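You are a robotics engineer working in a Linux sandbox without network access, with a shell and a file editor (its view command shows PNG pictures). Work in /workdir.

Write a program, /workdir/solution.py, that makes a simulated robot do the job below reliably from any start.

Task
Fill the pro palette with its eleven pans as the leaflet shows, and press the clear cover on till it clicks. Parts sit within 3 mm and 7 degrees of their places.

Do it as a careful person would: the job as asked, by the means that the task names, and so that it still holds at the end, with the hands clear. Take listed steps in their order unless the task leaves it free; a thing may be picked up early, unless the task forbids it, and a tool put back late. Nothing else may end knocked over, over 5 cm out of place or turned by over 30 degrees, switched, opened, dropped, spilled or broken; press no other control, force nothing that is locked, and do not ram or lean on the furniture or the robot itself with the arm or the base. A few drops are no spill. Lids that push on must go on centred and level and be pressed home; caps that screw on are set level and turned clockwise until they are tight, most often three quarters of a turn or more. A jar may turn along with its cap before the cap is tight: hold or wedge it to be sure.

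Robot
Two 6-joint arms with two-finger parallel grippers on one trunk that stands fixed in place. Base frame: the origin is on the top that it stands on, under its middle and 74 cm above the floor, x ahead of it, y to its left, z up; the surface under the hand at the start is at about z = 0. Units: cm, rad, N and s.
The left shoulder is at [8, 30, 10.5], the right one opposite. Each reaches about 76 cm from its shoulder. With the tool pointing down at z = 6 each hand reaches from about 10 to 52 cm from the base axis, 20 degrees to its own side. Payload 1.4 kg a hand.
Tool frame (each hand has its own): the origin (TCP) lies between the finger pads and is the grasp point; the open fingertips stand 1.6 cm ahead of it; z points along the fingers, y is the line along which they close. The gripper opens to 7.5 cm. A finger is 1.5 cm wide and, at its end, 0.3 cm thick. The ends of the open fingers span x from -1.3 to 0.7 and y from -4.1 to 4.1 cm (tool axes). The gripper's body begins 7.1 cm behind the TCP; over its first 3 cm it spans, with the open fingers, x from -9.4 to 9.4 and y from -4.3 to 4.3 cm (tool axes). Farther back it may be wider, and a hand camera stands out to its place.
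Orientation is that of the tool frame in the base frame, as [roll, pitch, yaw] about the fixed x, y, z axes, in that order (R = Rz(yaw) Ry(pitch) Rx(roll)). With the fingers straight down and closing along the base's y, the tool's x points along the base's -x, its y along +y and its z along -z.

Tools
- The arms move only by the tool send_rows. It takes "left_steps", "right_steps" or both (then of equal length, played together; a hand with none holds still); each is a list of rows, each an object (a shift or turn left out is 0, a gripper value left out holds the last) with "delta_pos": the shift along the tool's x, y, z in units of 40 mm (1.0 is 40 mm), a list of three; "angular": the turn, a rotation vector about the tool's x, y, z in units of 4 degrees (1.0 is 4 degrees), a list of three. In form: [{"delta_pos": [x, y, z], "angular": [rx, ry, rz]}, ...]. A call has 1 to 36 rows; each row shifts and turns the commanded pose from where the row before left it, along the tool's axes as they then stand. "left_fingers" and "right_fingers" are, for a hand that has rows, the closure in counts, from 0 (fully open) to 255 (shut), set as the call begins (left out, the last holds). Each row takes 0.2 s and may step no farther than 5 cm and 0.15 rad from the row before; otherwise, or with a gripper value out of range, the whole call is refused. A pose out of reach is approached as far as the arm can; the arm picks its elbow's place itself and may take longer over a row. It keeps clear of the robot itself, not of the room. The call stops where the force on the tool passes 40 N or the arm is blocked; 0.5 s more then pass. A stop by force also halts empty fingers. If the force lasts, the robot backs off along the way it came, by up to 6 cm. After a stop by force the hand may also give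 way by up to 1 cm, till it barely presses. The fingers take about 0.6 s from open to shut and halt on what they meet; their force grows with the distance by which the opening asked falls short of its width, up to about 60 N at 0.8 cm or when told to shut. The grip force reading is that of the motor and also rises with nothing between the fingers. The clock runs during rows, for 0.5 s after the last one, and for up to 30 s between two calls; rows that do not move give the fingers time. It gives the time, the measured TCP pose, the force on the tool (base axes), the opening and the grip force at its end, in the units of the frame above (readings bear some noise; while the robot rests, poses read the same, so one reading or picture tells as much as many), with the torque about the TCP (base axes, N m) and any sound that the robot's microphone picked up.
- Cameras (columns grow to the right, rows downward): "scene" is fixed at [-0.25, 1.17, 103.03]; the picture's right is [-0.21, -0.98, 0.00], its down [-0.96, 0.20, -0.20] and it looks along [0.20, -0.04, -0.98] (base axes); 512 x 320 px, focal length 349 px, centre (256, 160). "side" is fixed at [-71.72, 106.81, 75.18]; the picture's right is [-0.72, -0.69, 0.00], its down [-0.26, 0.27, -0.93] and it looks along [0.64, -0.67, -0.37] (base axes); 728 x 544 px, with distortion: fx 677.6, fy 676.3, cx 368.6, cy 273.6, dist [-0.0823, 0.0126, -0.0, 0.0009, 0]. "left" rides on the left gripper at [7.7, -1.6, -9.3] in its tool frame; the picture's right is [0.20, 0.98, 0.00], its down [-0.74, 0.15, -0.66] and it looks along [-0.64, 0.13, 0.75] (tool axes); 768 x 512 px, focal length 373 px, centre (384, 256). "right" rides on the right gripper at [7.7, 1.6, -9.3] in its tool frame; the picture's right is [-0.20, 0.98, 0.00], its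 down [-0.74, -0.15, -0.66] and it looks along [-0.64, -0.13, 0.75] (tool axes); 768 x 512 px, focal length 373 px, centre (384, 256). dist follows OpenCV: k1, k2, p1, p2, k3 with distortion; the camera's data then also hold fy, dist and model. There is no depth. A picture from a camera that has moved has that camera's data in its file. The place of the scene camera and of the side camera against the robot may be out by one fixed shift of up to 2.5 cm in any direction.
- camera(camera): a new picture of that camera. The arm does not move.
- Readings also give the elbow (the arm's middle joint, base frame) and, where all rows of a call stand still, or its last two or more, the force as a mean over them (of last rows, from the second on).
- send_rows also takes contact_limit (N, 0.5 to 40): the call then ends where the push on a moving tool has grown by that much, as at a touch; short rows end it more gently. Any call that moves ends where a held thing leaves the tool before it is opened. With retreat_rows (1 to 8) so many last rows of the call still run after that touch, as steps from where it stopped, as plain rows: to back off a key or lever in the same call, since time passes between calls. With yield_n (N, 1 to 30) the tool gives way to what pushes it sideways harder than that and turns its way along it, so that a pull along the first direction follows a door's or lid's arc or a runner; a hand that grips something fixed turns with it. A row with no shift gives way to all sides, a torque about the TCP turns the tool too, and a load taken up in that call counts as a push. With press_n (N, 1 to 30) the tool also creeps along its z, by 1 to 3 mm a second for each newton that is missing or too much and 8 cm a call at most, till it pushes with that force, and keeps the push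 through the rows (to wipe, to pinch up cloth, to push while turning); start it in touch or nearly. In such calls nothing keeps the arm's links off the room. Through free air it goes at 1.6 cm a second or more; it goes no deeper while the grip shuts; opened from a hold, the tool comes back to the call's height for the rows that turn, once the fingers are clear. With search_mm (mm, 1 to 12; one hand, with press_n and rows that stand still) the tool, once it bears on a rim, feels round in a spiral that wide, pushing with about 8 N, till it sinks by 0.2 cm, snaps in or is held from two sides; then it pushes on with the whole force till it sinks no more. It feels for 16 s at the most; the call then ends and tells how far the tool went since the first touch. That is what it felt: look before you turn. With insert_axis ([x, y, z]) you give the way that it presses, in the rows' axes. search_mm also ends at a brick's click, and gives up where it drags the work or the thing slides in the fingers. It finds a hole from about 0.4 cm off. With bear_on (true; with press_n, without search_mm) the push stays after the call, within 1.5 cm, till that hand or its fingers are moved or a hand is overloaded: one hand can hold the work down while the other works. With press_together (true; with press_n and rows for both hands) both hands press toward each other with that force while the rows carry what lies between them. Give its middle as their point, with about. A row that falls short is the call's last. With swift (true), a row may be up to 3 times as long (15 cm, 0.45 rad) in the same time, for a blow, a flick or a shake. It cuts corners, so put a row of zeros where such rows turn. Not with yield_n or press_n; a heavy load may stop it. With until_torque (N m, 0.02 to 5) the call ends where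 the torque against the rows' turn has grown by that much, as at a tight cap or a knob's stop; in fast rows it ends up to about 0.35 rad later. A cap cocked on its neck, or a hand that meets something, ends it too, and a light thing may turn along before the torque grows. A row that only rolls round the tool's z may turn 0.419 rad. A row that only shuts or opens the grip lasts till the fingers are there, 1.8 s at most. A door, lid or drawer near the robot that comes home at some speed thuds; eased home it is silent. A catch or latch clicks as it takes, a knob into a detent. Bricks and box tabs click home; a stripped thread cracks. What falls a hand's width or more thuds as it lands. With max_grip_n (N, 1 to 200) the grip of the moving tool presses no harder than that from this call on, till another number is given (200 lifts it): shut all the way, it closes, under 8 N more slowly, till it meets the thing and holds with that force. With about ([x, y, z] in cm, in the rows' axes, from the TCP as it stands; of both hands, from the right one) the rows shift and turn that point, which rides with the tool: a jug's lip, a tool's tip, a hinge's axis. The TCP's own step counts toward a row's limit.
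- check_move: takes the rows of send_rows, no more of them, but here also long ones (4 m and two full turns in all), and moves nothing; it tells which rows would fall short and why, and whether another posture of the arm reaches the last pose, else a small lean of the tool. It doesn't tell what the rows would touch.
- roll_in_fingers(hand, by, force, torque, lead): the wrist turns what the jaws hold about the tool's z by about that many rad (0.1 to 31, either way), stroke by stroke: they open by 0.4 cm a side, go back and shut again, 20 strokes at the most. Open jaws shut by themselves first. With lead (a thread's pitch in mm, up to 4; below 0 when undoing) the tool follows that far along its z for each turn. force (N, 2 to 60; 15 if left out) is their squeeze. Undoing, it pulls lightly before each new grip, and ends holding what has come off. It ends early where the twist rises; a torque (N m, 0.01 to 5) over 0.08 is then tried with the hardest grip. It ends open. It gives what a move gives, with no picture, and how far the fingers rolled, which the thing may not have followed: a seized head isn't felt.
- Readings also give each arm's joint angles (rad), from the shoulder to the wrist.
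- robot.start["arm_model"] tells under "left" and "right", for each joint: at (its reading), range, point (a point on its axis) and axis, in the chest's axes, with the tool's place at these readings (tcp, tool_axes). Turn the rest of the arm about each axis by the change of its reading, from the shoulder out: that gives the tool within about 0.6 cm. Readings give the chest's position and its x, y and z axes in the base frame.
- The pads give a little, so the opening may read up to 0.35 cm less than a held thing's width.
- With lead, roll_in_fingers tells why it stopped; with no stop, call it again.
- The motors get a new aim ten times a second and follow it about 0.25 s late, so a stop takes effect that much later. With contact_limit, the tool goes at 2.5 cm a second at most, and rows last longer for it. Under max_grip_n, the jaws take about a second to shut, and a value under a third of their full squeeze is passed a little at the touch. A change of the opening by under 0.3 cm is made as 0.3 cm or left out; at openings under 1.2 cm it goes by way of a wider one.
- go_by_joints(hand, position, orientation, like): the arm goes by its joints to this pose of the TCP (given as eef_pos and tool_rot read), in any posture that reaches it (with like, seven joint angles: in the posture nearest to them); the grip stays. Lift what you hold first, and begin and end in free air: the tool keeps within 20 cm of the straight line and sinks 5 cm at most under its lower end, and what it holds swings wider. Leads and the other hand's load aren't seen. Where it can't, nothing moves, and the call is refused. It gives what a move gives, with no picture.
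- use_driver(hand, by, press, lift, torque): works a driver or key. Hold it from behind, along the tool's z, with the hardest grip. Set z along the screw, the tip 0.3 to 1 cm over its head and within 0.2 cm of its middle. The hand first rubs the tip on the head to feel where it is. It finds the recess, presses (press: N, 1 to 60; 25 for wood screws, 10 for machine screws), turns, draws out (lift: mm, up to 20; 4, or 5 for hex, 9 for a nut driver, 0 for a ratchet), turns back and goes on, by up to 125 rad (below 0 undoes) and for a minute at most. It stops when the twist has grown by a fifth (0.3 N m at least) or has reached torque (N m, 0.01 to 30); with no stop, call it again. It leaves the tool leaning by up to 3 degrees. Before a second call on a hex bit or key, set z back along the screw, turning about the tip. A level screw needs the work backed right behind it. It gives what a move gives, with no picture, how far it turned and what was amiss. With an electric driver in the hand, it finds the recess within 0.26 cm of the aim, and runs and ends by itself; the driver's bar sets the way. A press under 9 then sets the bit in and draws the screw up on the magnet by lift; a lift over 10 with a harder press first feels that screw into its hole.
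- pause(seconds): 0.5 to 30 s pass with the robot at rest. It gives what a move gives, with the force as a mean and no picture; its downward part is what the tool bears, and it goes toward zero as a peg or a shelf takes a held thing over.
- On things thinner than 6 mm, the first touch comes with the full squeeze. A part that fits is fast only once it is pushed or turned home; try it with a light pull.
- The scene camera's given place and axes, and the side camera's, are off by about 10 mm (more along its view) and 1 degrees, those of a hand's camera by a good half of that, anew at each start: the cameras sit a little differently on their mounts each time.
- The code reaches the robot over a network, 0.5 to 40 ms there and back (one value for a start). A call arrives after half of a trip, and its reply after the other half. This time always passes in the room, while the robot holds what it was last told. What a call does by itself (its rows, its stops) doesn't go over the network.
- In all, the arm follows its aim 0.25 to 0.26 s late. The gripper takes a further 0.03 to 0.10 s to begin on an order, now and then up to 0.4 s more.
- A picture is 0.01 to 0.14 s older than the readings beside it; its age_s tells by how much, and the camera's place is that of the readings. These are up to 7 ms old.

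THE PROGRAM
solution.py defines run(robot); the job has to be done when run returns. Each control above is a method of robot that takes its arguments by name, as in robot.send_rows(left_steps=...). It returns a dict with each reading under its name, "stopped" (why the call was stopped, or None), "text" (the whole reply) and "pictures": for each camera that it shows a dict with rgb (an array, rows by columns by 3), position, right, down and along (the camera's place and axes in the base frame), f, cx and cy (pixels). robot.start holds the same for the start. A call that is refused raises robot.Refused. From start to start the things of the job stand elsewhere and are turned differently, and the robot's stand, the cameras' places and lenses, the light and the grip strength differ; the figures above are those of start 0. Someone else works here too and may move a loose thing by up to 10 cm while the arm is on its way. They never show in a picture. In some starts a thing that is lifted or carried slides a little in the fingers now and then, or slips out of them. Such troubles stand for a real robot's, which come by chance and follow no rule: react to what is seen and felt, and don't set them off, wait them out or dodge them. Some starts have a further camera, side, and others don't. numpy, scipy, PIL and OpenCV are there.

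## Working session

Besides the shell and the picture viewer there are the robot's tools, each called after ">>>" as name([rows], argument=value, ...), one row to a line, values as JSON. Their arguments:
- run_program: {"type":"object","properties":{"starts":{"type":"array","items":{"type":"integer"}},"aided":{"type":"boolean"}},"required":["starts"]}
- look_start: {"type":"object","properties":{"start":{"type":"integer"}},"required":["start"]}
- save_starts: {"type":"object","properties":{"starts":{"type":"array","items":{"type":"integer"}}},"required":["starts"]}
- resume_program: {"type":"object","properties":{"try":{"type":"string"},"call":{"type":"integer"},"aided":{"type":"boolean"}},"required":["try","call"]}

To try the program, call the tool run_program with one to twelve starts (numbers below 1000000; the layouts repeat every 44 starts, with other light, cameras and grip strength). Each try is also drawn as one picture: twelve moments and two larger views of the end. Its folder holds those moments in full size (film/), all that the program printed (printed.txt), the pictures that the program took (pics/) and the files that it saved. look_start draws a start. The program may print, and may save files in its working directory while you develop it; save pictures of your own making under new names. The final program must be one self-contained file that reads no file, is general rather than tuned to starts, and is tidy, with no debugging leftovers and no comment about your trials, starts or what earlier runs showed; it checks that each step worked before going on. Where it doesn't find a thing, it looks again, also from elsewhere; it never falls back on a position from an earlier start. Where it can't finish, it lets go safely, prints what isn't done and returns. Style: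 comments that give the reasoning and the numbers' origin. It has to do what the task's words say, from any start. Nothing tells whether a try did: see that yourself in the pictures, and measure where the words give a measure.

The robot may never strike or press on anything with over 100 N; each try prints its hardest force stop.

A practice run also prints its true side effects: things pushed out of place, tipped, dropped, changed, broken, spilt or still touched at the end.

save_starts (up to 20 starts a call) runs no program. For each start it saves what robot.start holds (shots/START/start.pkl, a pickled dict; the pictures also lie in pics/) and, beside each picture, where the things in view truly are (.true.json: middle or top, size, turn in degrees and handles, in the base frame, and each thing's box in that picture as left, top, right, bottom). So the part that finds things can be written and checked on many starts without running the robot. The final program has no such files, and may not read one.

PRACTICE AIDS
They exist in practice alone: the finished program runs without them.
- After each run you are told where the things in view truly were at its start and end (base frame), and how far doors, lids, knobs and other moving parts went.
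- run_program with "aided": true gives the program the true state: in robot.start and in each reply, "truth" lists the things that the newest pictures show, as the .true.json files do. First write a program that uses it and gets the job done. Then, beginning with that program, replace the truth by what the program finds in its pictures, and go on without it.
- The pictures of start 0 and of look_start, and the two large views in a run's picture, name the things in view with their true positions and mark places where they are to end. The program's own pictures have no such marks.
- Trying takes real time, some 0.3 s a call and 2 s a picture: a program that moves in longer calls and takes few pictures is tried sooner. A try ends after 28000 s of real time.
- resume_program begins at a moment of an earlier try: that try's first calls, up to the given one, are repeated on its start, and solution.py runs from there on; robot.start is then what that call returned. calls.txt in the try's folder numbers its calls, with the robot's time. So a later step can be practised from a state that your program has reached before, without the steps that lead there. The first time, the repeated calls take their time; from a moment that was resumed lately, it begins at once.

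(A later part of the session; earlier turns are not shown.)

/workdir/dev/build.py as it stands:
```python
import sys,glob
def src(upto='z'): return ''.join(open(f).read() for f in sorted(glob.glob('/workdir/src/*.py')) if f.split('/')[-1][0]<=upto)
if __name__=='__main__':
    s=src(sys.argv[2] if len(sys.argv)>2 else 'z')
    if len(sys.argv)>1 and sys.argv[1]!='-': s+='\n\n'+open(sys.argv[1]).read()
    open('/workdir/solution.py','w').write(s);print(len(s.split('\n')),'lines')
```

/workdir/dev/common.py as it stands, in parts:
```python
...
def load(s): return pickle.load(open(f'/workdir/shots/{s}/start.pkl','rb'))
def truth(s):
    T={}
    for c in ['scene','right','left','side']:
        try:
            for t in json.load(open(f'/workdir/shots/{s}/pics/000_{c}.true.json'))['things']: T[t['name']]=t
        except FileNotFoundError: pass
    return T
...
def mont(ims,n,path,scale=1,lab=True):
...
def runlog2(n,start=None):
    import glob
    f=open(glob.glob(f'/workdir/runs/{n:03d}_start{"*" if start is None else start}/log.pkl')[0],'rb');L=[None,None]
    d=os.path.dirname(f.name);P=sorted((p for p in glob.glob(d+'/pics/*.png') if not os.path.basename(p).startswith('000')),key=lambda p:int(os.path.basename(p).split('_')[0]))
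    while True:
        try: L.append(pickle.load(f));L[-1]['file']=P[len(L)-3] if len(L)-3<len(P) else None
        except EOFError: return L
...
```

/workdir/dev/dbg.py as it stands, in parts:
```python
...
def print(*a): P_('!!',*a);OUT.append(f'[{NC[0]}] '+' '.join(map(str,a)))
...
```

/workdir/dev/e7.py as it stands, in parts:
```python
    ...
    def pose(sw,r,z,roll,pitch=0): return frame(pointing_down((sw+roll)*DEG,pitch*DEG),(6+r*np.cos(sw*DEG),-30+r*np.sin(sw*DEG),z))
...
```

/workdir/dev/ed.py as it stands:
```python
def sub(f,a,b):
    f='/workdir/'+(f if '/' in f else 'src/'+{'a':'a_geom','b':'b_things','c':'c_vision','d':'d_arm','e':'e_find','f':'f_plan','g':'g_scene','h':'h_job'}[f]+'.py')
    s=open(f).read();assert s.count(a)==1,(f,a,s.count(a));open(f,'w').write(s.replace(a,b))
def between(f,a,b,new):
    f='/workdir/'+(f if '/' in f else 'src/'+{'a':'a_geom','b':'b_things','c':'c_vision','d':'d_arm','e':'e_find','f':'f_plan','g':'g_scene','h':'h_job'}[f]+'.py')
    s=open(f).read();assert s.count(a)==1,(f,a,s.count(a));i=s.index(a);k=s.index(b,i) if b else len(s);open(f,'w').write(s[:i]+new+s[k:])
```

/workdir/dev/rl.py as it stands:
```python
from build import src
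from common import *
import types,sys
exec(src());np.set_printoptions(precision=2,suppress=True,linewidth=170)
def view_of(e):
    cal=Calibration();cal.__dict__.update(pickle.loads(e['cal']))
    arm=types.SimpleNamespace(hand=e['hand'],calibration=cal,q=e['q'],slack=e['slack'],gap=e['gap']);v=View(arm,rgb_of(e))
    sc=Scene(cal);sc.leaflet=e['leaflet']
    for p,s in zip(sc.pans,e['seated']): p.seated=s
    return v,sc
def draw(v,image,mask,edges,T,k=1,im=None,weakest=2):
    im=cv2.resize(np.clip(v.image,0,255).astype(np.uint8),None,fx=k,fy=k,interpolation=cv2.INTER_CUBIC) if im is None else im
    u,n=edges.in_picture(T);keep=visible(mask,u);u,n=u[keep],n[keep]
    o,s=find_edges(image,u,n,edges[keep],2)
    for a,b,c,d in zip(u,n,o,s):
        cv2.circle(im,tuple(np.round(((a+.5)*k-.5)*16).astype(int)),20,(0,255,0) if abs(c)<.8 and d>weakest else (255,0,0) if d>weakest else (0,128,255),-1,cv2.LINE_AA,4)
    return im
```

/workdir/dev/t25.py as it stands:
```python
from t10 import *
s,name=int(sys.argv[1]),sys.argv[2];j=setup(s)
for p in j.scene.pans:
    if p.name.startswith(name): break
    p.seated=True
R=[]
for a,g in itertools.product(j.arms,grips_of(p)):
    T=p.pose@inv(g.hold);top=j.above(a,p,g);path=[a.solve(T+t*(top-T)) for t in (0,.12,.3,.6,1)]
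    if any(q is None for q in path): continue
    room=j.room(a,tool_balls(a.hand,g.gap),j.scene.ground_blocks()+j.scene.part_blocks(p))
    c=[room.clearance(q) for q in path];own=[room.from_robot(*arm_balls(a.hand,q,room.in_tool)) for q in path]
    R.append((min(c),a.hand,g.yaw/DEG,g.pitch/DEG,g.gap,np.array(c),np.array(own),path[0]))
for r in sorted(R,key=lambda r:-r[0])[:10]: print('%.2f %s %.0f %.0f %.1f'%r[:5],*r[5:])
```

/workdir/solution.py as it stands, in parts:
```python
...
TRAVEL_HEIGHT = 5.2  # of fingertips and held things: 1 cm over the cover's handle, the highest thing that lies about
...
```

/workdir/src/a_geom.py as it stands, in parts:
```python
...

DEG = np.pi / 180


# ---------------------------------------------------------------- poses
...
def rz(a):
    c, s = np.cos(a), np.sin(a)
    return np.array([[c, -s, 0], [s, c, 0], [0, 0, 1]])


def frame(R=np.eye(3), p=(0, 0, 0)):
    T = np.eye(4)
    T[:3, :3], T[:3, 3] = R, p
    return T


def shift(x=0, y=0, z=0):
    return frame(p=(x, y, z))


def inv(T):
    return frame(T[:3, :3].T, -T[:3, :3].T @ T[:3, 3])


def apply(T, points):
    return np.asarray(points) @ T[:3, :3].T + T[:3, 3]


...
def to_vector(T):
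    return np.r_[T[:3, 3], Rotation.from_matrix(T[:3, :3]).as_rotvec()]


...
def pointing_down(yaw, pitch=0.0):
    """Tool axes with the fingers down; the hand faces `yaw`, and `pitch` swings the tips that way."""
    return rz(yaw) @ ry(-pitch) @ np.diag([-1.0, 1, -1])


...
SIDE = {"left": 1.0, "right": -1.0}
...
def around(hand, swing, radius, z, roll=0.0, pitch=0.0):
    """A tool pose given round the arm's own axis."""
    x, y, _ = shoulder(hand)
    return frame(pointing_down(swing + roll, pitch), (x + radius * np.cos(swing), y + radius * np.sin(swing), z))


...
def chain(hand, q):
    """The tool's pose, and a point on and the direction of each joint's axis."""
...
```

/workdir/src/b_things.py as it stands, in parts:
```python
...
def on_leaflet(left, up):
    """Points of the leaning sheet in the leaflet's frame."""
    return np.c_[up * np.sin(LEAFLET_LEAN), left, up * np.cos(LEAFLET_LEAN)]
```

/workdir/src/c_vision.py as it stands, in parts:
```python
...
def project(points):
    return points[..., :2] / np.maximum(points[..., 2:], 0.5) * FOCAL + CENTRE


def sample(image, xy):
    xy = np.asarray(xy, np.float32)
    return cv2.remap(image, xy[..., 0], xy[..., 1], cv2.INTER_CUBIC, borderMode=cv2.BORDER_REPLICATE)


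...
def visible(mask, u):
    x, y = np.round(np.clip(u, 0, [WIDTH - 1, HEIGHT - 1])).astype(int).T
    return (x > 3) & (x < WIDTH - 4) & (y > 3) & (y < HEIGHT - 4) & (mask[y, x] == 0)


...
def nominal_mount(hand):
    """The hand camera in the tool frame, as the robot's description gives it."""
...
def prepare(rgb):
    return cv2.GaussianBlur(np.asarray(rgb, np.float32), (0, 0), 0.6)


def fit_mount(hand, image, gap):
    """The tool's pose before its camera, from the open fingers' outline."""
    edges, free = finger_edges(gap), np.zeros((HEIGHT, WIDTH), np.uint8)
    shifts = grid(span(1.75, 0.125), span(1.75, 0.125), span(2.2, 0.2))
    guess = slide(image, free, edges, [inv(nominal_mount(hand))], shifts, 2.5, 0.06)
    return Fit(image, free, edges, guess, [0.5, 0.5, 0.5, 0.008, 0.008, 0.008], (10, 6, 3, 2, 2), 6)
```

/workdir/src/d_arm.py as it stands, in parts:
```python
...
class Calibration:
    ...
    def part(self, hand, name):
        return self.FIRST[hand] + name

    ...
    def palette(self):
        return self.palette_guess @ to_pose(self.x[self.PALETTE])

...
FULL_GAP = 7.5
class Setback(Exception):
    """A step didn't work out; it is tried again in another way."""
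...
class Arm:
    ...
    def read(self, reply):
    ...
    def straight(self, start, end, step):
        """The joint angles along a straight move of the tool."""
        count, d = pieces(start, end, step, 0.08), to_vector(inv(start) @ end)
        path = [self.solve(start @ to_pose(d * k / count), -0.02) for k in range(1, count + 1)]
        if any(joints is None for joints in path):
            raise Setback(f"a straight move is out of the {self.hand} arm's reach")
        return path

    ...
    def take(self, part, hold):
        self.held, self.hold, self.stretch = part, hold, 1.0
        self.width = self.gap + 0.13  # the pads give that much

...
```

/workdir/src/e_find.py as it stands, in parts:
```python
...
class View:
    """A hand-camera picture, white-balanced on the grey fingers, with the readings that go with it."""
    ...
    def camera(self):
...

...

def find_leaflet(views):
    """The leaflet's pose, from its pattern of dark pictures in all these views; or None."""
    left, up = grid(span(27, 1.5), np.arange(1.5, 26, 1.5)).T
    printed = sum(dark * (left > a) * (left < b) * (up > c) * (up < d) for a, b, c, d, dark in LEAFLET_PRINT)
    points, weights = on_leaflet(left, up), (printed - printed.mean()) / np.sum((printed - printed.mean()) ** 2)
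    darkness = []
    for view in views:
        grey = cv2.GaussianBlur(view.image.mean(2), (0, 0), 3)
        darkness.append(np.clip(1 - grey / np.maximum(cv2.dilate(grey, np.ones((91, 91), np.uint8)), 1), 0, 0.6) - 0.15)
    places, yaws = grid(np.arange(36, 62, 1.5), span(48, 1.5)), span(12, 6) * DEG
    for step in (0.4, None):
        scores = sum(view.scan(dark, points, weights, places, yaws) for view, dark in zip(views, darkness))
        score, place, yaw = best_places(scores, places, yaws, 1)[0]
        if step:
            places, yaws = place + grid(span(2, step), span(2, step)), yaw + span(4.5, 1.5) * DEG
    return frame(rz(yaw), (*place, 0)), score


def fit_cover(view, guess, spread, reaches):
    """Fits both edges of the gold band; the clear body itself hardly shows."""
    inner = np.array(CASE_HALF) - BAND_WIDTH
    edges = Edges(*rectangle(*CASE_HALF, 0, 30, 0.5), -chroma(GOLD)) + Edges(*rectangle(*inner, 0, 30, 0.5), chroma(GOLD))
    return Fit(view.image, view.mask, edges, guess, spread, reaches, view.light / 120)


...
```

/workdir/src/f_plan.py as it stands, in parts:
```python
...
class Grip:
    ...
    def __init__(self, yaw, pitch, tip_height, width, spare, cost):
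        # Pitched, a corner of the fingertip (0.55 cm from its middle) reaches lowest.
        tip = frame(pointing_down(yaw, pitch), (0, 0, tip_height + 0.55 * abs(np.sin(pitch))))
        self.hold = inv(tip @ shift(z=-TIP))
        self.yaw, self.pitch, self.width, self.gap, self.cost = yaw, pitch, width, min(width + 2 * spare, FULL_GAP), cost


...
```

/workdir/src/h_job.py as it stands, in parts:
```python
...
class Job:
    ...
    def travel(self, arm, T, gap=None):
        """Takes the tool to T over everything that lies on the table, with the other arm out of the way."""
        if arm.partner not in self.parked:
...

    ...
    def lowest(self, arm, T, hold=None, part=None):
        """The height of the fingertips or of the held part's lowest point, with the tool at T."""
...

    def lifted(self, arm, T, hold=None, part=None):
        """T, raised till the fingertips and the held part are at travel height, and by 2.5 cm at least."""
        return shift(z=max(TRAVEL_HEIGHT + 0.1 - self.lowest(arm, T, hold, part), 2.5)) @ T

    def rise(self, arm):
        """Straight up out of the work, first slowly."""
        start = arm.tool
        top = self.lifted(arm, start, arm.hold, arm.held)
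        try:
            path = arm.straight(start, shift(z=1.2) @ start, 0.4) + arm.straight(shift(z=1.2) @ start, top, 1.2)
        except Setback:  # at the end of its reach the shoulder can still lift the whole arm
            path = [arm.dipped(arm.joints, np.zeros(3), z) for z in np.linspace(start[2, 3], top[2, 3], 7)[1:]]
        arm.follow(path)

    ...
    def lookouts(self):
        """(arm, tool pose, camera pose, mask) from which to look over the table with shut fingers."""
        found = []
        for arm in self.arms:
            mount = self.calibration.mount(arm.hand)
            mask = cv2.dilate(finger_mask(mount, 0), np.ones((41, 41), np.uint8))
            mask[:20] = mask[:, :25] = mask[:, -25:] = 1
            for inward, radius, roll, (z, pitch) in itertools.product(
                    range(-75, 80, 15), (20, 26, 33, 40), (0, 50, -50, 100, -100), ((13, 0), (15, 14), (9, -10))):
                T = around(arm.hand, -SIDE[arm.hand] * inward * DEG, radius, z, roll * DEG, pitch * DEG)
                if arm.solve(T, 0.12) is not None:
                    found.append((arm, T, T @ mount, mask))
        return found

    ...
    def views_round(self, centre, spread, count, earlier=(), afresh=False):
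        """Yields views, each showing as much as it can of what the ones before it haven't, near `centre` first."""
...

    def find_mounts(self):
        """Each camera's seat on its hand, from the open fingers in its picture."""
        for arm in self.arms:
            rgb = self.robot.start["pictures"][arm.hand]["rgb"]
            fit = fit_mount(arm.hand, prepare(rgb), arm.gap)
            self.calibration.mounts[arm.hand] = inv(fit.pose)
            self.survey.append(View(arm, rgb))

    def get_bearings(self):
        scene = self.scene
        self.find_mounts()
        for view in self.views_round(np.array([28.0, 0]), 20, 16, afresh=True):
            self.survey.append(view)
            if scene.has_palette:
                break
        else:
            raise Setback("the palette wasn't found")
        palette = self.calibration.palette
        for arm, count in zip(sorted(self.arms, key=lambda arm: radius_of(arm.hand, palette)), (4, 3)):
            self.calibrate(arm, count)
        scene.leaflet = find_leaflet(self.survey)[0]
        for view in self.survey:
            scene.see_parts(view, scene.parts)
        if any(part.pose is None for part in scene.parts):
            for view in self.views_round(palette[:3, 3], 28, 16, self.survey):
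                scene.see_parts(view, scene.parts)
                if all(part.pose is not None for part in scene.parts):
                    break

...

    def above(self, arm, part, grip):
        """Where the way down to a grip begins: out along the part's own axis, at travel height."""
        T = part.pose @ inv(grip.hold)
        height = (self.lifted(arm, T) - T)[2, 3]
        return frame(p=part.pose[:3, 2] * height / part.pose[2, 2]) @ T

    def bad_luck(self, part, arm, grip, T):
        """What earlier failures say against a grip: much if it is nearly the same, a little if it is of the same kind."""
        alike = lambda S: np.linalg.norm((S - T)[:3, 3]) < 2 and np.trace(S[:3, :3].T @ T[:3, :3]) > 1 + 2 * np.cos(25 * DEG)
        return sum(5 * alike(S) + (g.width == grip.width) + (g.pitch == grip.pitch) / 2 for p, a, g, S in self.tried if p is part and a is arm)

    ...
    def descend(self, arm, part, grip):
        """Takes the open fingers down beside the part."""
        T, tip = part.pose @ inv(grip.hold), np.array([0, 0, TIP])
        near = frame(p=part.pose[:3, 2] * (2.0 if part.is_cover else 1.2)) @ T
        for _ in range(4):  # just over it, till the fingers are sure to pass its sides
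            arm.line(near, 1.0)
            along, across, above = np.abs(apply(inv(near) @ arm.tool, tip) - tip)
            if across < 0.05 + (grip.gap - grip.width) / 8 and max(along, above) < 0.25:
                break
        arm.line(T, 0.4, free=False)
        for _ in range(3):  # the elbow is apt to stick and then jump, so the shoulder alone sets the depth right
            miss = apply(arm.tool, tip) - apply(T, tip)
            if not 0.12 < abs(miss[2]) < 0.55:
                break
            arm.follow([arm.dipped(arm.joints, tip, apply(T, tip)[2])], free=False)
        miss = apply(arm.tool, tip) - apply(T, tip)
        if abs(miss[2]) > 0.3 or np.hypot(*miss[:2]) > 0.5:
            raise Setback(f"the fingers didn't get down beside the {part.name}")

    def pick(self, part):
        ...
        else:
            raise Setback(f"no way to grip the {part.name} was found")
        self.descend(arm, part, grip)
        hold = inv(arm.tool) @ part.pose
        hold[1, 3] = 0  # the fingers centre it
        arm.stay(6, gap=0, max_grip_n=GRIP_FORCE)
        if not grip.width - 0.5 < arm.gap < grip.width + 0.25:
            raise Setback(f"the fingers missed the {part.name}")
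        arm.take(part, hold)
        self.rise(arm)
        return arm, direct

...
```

```bash
cd /workdir/dev; cat > x6.py <<'E'
from ed import *
sub('f',"""        self.yaw, self.pitch, self.width, self.gap, self.cost = yaw, pitch, width, min(width + 2 * spare, FULL_GAP), cost
""","""        self.pitch, self.width, self.gap, self.cost = pitch, width, min(width + 2 * spare, FULL_GAP), cost
        # The way out, in the part's frame. Steep pitches serve in tight spots, where the hand has to back out as well.
        self.way = -pointing_down(yaw, 0.7 * pitch * (abs(pitch) > 20 * DEG))[:, 2]
""")
between('h',"    def above(self, arm, part, grip):","    def bad_luck",'''    def above(self, arm, part, grip):
        """Where the way down to a grip begins, at travel height."""
        T, way = part.pose @ inv(grip.hold), part.pose[:3, :3] @ grip.way
        return frame(p=way * (self.lifted(arm, T) - T)[2, 3] / max(way[2], 0.6)) @ T

''')
between('h',"    def rise(self, arm):","        except Setback:  # at the end",'''    def rise(self, arm, way=UP):
        """Straight out of the work, first slowly."""
        start = arm.tool
        clear = frame(p=1.2 * way) @ start
        top = frame(p=way * (self.lifted(arm, start, arm.hold, arm.held) - start)[2, 3] / way[2]) @ start
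        try:
            path = arm.straight(start, clear, 0.4) + arm.straight(clear, top, 1.2)
''')
sub('h',"""        T, way = part.pose @ inv(grip.hold), part.pose[:3, :3] @ grip.way
        return frame(p=way * (self.lifted(arm, T) - T)[2, 3] / max(way[2], 0.6)) @ T
""","""        return self.lifted(arm, part.pose @ inv(grip.hold), way=part.pose[:3, :3] @ grip.way)
""")
sub('h',"""        top = frame(p=way * (self.lifted(arm, start, arm.hold, arm.held) - start)[2, 3] / way[2]) @ start
""","""        top = self.lifted(arm, start, arm.hold, arm.held, way)
""")
between('h',"    def lifted(self,","    def rise(",'''    def lifted(self, arm, T, hold=None, part=None, way=UP):
        """T, raised this way till the fingertips and the held part are at travel height, and by 2.5 cm at least."""
        return frame(p=way / max(way[2], 0.3) * max(TRAVEL_HEIGHT + 0.1 - self.lowest(arm, T, hold, part), 2.5)) @ T

''')
sub('h',"near = frame(p=part.pose[:3, 2] * (2.0 if part.is_cover else 1.2)) @ T","near = part.pose @ frame(p=grip.way / grip.way[2] * (2.0 if part.is_cover else 1.2)) @ inv(grip.hold)")
sub('h',"""        arm.take(part, hold)
        self.rise(arm)
""","""        arm.take(part, hold)
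        self.rise(arm, part.pose[:3, :3] @ grip.way)
""")
sub('a',"DEG = np.pi / 180\n","DEG = np.pi / 180\nUP = np.array([0, 0, 1.0])\n")
E
python x6.py; sed -i 's/g.yaw\/DEG/yaw_of(inv(g.hold))\/DEG/' t25.py; python t10.py 9 10; python t10.py 18 19; python t25.py 18 pink | head -5;  python t25.py 4 green | head -5; python t10.py 41 42; python t10.py 26 27; python t10.py 4 6
```

```text
9 [21.6 -5.5] r0 r0 l0 r8 r0 l0 l0 l-29R l0 l0 l0 r0 10.6
12 1
18 [ 26.6 -20.5] r0 l22Rn r0 l0R r-36R l0R r0 r0 r0 r0 r0 r0 8.4
12 4
0.30 right -90 -43 3.3 [0.3  0.45 0.74 0.73 0.7 ] [0.8  0.95 1.24 1.23 1.2 ] [-0.73  0.06  2.47  1.13  1.15  0.13]
0.26 right -90 -36 3.3 [0.26 0.35 0.54 0.73 0.64] [0.76 0.85 1.04 1.23 1.14] [-0.72 -0.1   2.53  1.09  1.17  0.19]
0.25 right -90 -36 3.6 [0.25 0.32 0.51 0.74 0.63] [0.75 0.82 1.01 1.24 1.13] [-0.72 -0.09  2.53  1.08  1.17  0.19]
0.21 right -90 -43 3.6 [0.21 0.41 0.71 0.75 0.73] [0.78 0.92 1.21 1.25 1.23] [-0.73  0.07  2.47  1.12  1.15  0.13]
0.06 right -90 -36 4.4 [0.06 0.32 0.51 0.57 0.43] [0.75 0.82 1.01 1.07 0.93] [-0.72 -0.09  2.53  1.08  1.17  0.19]
0.85 right -105 50 3.3 [0.85 1.19 1.72 2.6  2.98] [1.35 1.69 2.22 3.1  3.48] [ 2.08 -0.69  2.86  0.27  2.14  0.56]
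0.74 right -105 50 3.6 [0.74 1.16 1.71 2.64 2.95] [1.3  1.66 2.21 3.14 3.45] [ 2.08 -0.69  2.87  0.26  2.14  0.56]
0.69 right -105 50 4.4 [0.69 1.06 1.61 2.55 2.95] [1.19 1.56 2.11 3.05 3.45] [ 2.08 -0.69  2.87  0.26  2.14  0.56]
0.60 right -105 43 3.3 [0.6  0.97 1.4  2.2  2.95] [1.1  1.47 1.9  2.7  3.45] [ 1.99 -0.61  2.77  0.36  2.02  0.54]
0.56 right -105 43 3.6 [0.56 0.91 1.4  2.23 2.92] [1.06 1.41 1.9  2.73 3.42] [ 1.99 -0.6   2.78  0.34  2.02  0.54]
41 [ 26.6 -10.5] r0 r0 l0 l0R r0 r8 l0 l0 l-29R l15R l8 r0 6.3
12 3
26 [21.6 -5.5] r0 r0 l0 l8 r0 l43R l0 l0 l0 l0 l0 r0 8.0
12 1
4 [ 26.6 -15.5] r0 r0 r0 r-8 r8 l0R r-15ns r0 l0 l0R r0 r0 10.1
5 [ 26.6 -10.5] r0 l36R r0 r-8 r8 r0 r0 l-8 l0 l0R l8 r0 10.4
24 4
```

```bash
cd /workdir/dev; cat > t26.py <<'E'
from rl import *
import glob
def rect(v,lf,k=16):
    l,u=np.meshgrid(np.linspace(21,-21,42*k),np.linspace(25,1,24*k));P=apply(inv(v.camera)@lf,on_leaflet(l.ravel(),u.ravel()))
    uv=project(P);ok=(visible(v.mask,uv)&(P[:,2]>2)).reshape(l.shape);res=(ok/np.linalg.norm(P,axis=1).reshape(l.shape)**2)
    return sample(v.image,uv.reshape(*l.shape,2))*ok[...,None],res
ims=[];lab=[]
for s in sys.argv[2].split(','):
    L=runlog2(int(sys.argv[1]),s);lf=L[-1]['leaflet'];R=[]
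    for e in L[2:]:
        if e['file'] is None: continue
        v,sc=view_of(e);R.append((rect(v,lf,1)[1],e))
    best=sorted(R,key=lambda r:-r[0].sum())[:1];cov=best[0][0].copy()
    for _ in range(3):
        b=max(R,key=lambda r:np.maximum(r[0]-cov,0).sum());best.append(b);cov=np.maximum(cov,b[0])
    F=[rect(view_of(e)[0],lf) for _,e in best];i=np.argmax([f[1] for f in F],0)
    ims.append(np.clip(np.take_along_axis(np.array([f[0] for f in F]),i[None,...,None],0)[0],0,255).astype(np.uint8));lab.append(s)
    Vs=[view_of(e)[0] for e in L[2:10]];print(s,'score %.2f'%find_leaflet(Vs)[1])
mont(ims,2,'a.png',lab=lab)
E
python t26.py 18 27,41,34,5,20,6
```

```text
27 score 0.67
41 score 0.77
34 score 0.54
5 score 1.13
20 score 0.54
6 score 0.58
```

View /workdir/dev/a.png

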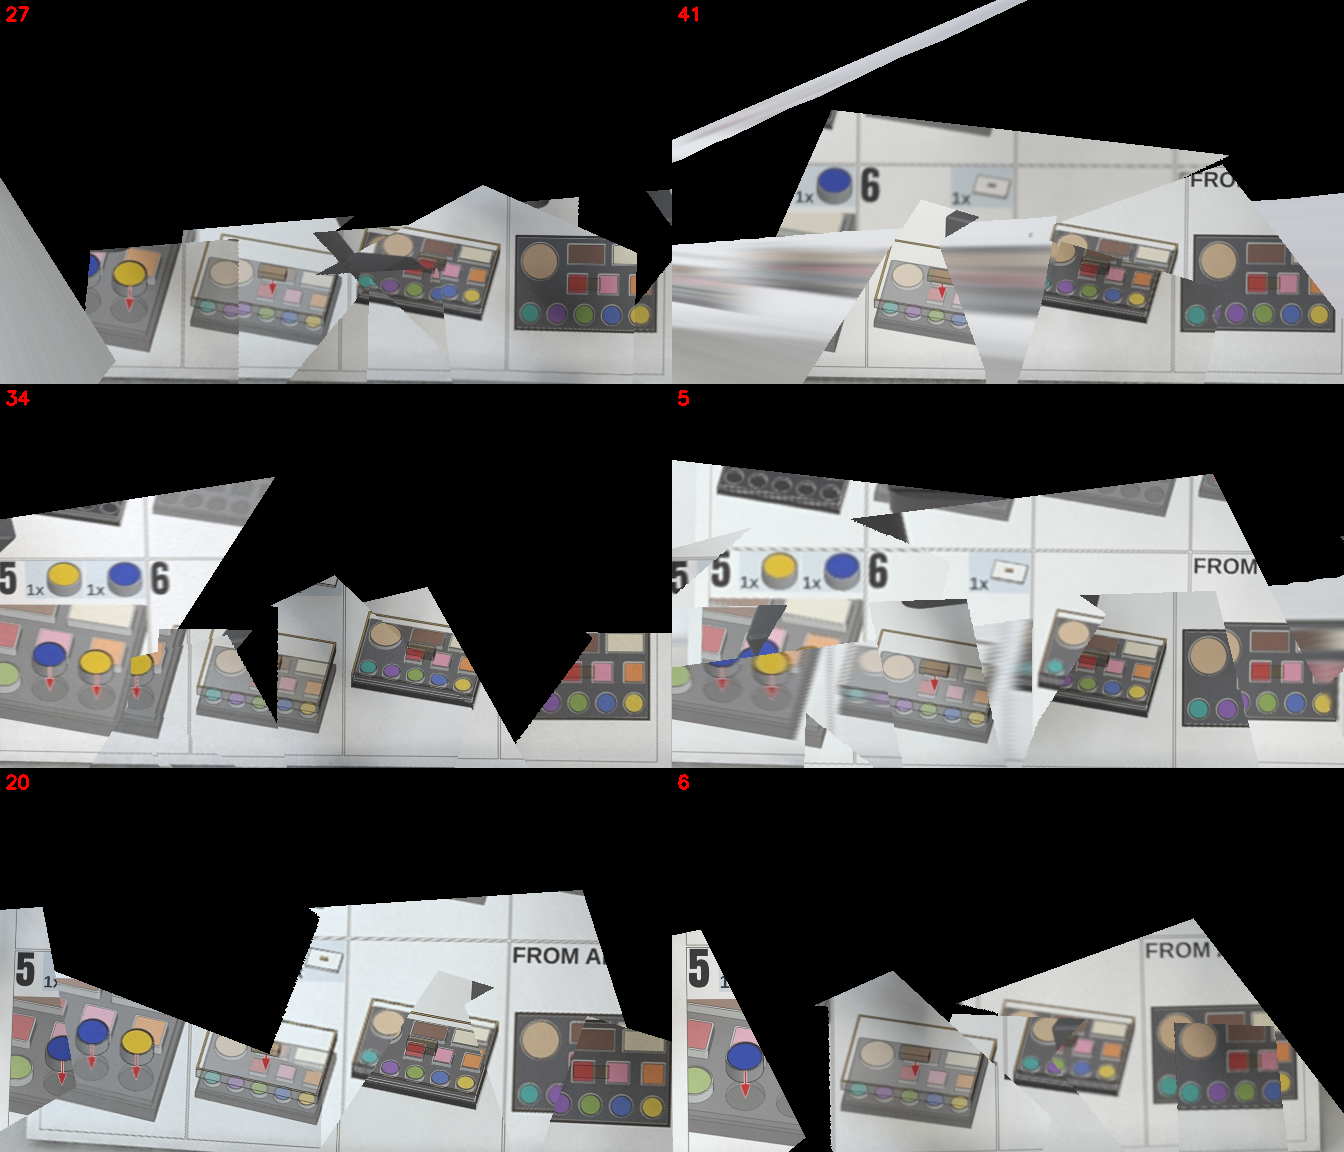

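```bash
cd /workdir/dev; cat > t27.py <<'E'
from rl import *
ims=[];lab=[]
for s in sorted(int(d) for d in os.listdir('/workdir/shots')):
    d=load(s);tr=truth(s);lf=tr.get('palette leaflet')
    if lf is None: continue
    F=frame(rz((lf['yaw']+90)*DEG),lf['centre'][:2]+[0])@shift(-9.9);c=d['pictures']['scene']
    l,u=np.meshgrid(np.linspace(-7,-23,160),np.linspace(14,0,140));P=apply(F,on_leaflet(l.ravel(),u.ravel()))-c['position']
    z=P@c['along'];uv=np.c_[P@c['right']/z*c['f']+c['cx'],P@c['down']/z*c['f']+c['cy']]
    ims.append(sample(np.asarray(c['rgb']),uv.reshape(140,160,2)));lab.append(s)
mont(ims,9,'a.png',lab=lab)
E
python t27.py
```

```text
(no output)
```

View /workdir/dev/a.png

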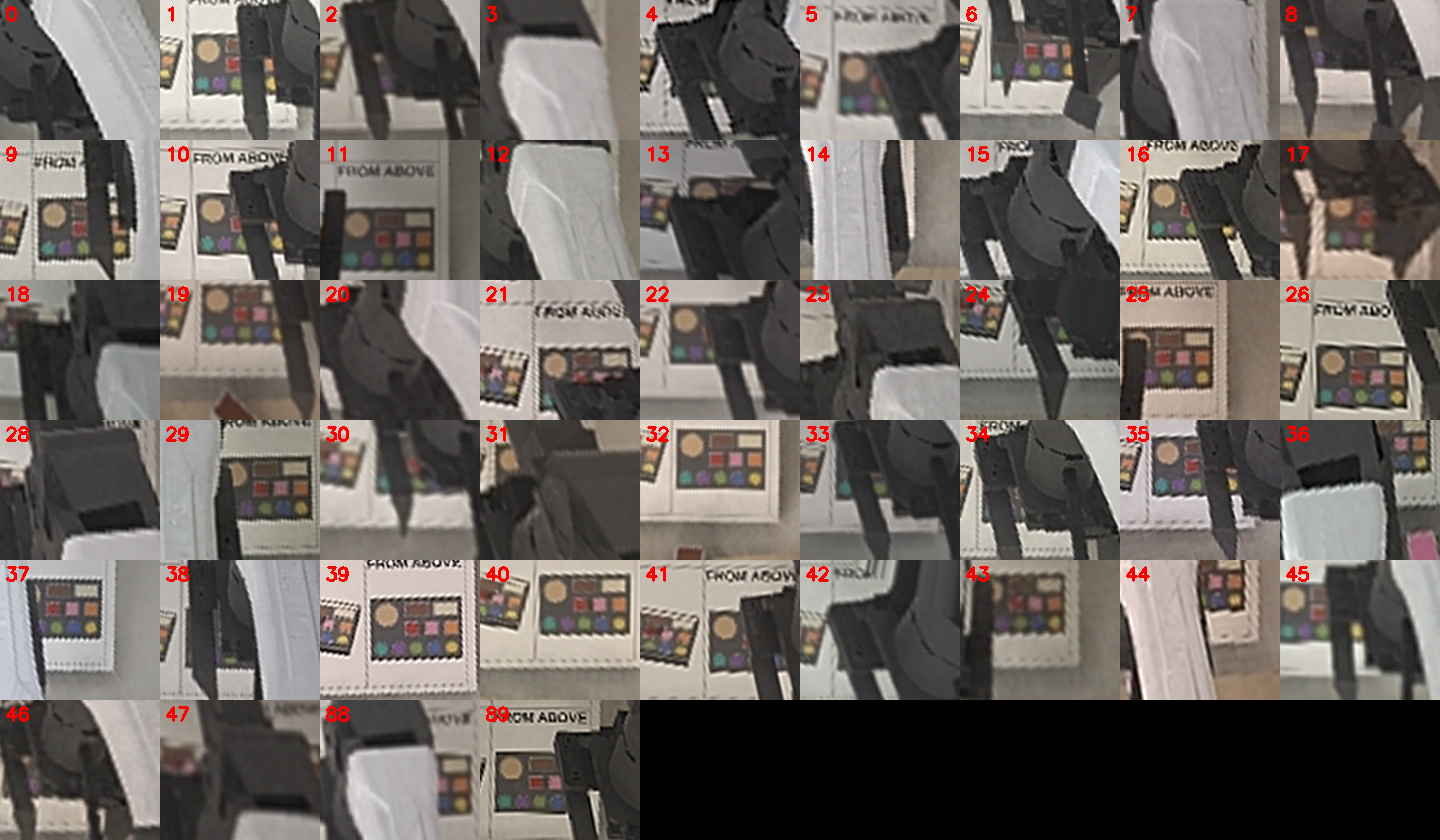

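```bash
cd /workdir/dev; cat > t28.py <<'E'
from rl import *
M=[]
for s in sorted(int(d) for d in os.listdir('/workdir/shots')):
    d=load(s)
    for h in SIDE:
        f=fit_mount(h,prepare(d['pictures'][h]['rgb']),7.5);M.append((f.match,s,h[0],f.seen,to_vector(inv(nominal_mount(h))@inv(f.pose))))
for m in sorted(M,key=lambda m:m[0])[:8]: print(*m)
V=np.array([m[4] for m in M]);print(np.median([m[0] for m in M]),V.mean(0),V.std(0)*[1,1,1,57,57,57])
E
python t28.py
```

```text
0.8777777777777778 6 r 90 [ 0.35  0.04 -0.05 -0.   -0.   -0.01]
0.8777777777777778 9 r 90 [ 0.24 -0.31 -0.41 -0.01 -0.    0.  ]
0.8888888888888888 11 r 90 [-0.01  0.32 -0.72  0.01  0.    0.  ]
0.9 24 r 90 [ 0.1  -0.27 -0.5  -0.    0.    0.  ]
0.9111111111111111 14 r 90 [ 0.32 -0.33  0.33 -0.01  0.   -0.  ]
0.9222222222222223 19 r 90 [ 0.28 -0.19  0.23  0.01  0.    0.  ]
0.9333333333333333 6 l 90 [-0.21  0.48 -0.86 -0.   -0.01  0.  ]
0.9333333333333333 26 r 90 [-0.49 -0.14  1.22 -0.    0.01 -0.  ]
0.9888888888888889 [-0.    0.09 -0.17 -0.   -0.   -0.  ] [0.38 0.36 0.63 0.35 0.26 0.3 ]
```

```bash
cd /workdir/dev; cat > x7.py <<'E'
from ed import *
between('h',"    def find_mounts(self):","    def get_bearings",'''    def find_mounts(self):
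        """Each camera's seat on its hand, from the open fingers in its picture."""
        for arm in self.arms:
            self.calibration.mounts[arm.hand] = nominal_mount(arm.hand)
        for arm in self.arms:
            rgb = self.robot.start["pictures"][arm.hand]["rgb"]
            for inward in (0, 0.5, 1, None):
                fit = fit_mount(arm.hand, prepare(rgb), arm.gap)
                if fit.match > 0.75:
                    break
                if inward is None:
                    raise Setback(f"the {arm.hand} camera doesn't show its fingers")
                self.travel(arm, around(arm.hand, -SIDE[arm.hand] * inward, 24, 10), FULL_GAP)  # before another background
                rgb = self.robot.camera(camera=arm.hand)["pictures"][arm.hand]["rgb"]
            self.calibration.mounts[arm.hand] = inv(fit.pose)
            self.survey.append(View(arm, rgb))

''')
sub('h',"""        for arm in self.arms:
            self.calibration.mounts[arm.hand] = nominal_mount(arm.hand)
        for arm in self.arms:
            rgb =""","""        for arm in self.arms:
            rgb =""")
sub('h',"""        scene.leaflet = find_leaflet(self.survey)[0]
""","""        for view in itertools.chain([None], self.views_round(palette[:3, 3] + [18, 0, 0], 10, 4)):
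            self.survey += [view] * (view is not None)
            scene.leaflet = find_leaflet(self.survey)
            if scene.leaflet is not None:
                break
""")
sub('h',"""        for view in itertools.chain([None], self.views_round(palette[:3, 3] + [18, 0, 0], 10, 4)):
            self.survey += [view] * (view is not None)
            scene.leaflet = find_leaflet(self.survey)
            if scene.leaflet is not None:
                break
""","""        scene.leaflet = find_leaflet(self.survey)
        if scene.leaflet is None:
            for view in self.views_round(palette[:3, 3] + [18, 0, 0], 10, 4):  # it stands behind the board
                self.survey.append(view)
                scene.leaflet = find_leaflet(self.survey)
                if scene.leaflet is not None:
                    break
""")
sub('e',"    return frame(rz(yaw), (*place, 0)), score\n","    return frame(rz(yaw), (*place, 0)) if score > 0.35 else None  # a view of the whole sheet would score 1\n")
E
python x7.py; python - <<'E'
from rl import *
s=open('/workdir/src/e_find.py').read();i=s.index('def find_leaflet');exec(s[i:s.index('def fit_cover')].replace('return frame(rz(yaw), (*place, 0)) if score > 0.35 else None','return place,score'))
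for st in (27,41,34,5,20,4,6,21,32,37,18,40):
    L=runlog2(18,st);V=[view_of(e)[0] for e in L[2:10]];print(st,L[-1]['leaflet'][:2,3],[(find_leaflet(V[:k])[0].round(0).tolist(),round(float(find_leaflet(V[:k])[1]),2)) for k in (1,3,8)])
E
python build.py dbg.py
```

```text
27 [49.5 16.5] [([38.0, -29.0], 0.03), ([50.0, 16.0], 0.22), ([50.0, 17.0], 0.67)]
41 [ 48.  -10.9] [([39.0, 11.0], 0.06), ([49.0, -11.0], 0.27), ([48.0, -11.0], 0.77)]
34 [ 48.4 -15. ] [([34.0, 9.0], 0.07), ([49.0, -15.0], 0.24), ([48.0, -15.0], 0.54)]
5 [ 50.3 -12.4] [([36.0, 26.0], 0.04), ([50.0, -14.0], 0.15), ([50.0, -13.0], 1.13)]
20 [ 50.6 -24. ] [([34.0, -4.0], 0.05), ([50.0, -24.0], 0.2), ([50.0, -24.0], 0.54)]
4 [ 48.7 -18.4] [([38.0, 28.0], 0.04), ([51.0, 3.0], 0.14), ([49.0, -18.0], 0.7)]
6 [ 42.8 -16.1] [([38.0, 17.0], 0.03), ([42.0, -15.0], 0.24), ([42.0, -14.0], 0.58)]
21 [ 50.2 -17.6] [([36.0, -12.0], 0.05), ([50.0, -18.0], 0.22), ([50.0, -18.0], 0.6)]
32 [48.3  1.5] [([40.0, 15.0], 0.06), ([50.0, 2.0], 0.14), ([49.0, 2.0], 0.73)]
37 [ 47.6 -25.5] [([35.0, -28.0], 0.05), ([50.0, 5.0], 0.15), ([47.0, -25.0], 0.86)]
18 [ 48.8 -21. ] [([35.0, 19.0], 0.05), ([50.0, -20.0], 0.26), ([49.0, -20.0], 0.88)]
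40 [47.6 -4.5] [([40.0, 16.0], 0.06), ([46.0, -4.0], 0.26), ([46.0, -4.0], 0.62)]
1943 lines
```

```bash
cd /workdir/dev; python - <<'E'
from ed import *
sub('e',"if score > 0.35 else None","if score > 0.3 else None")
E
python build.py dbg.py; python -m pyflakes ../solution.py 2>&1 | head -20; python t10.py 4 5
```

```text
1943 lines
python3.13: No module named pyflakes
4 [ 26.6 -15.5] r0 r0 r0 r-8 r8 l0R r-15ns r0 l0 l0R r0 r0 9.6
12 2
```

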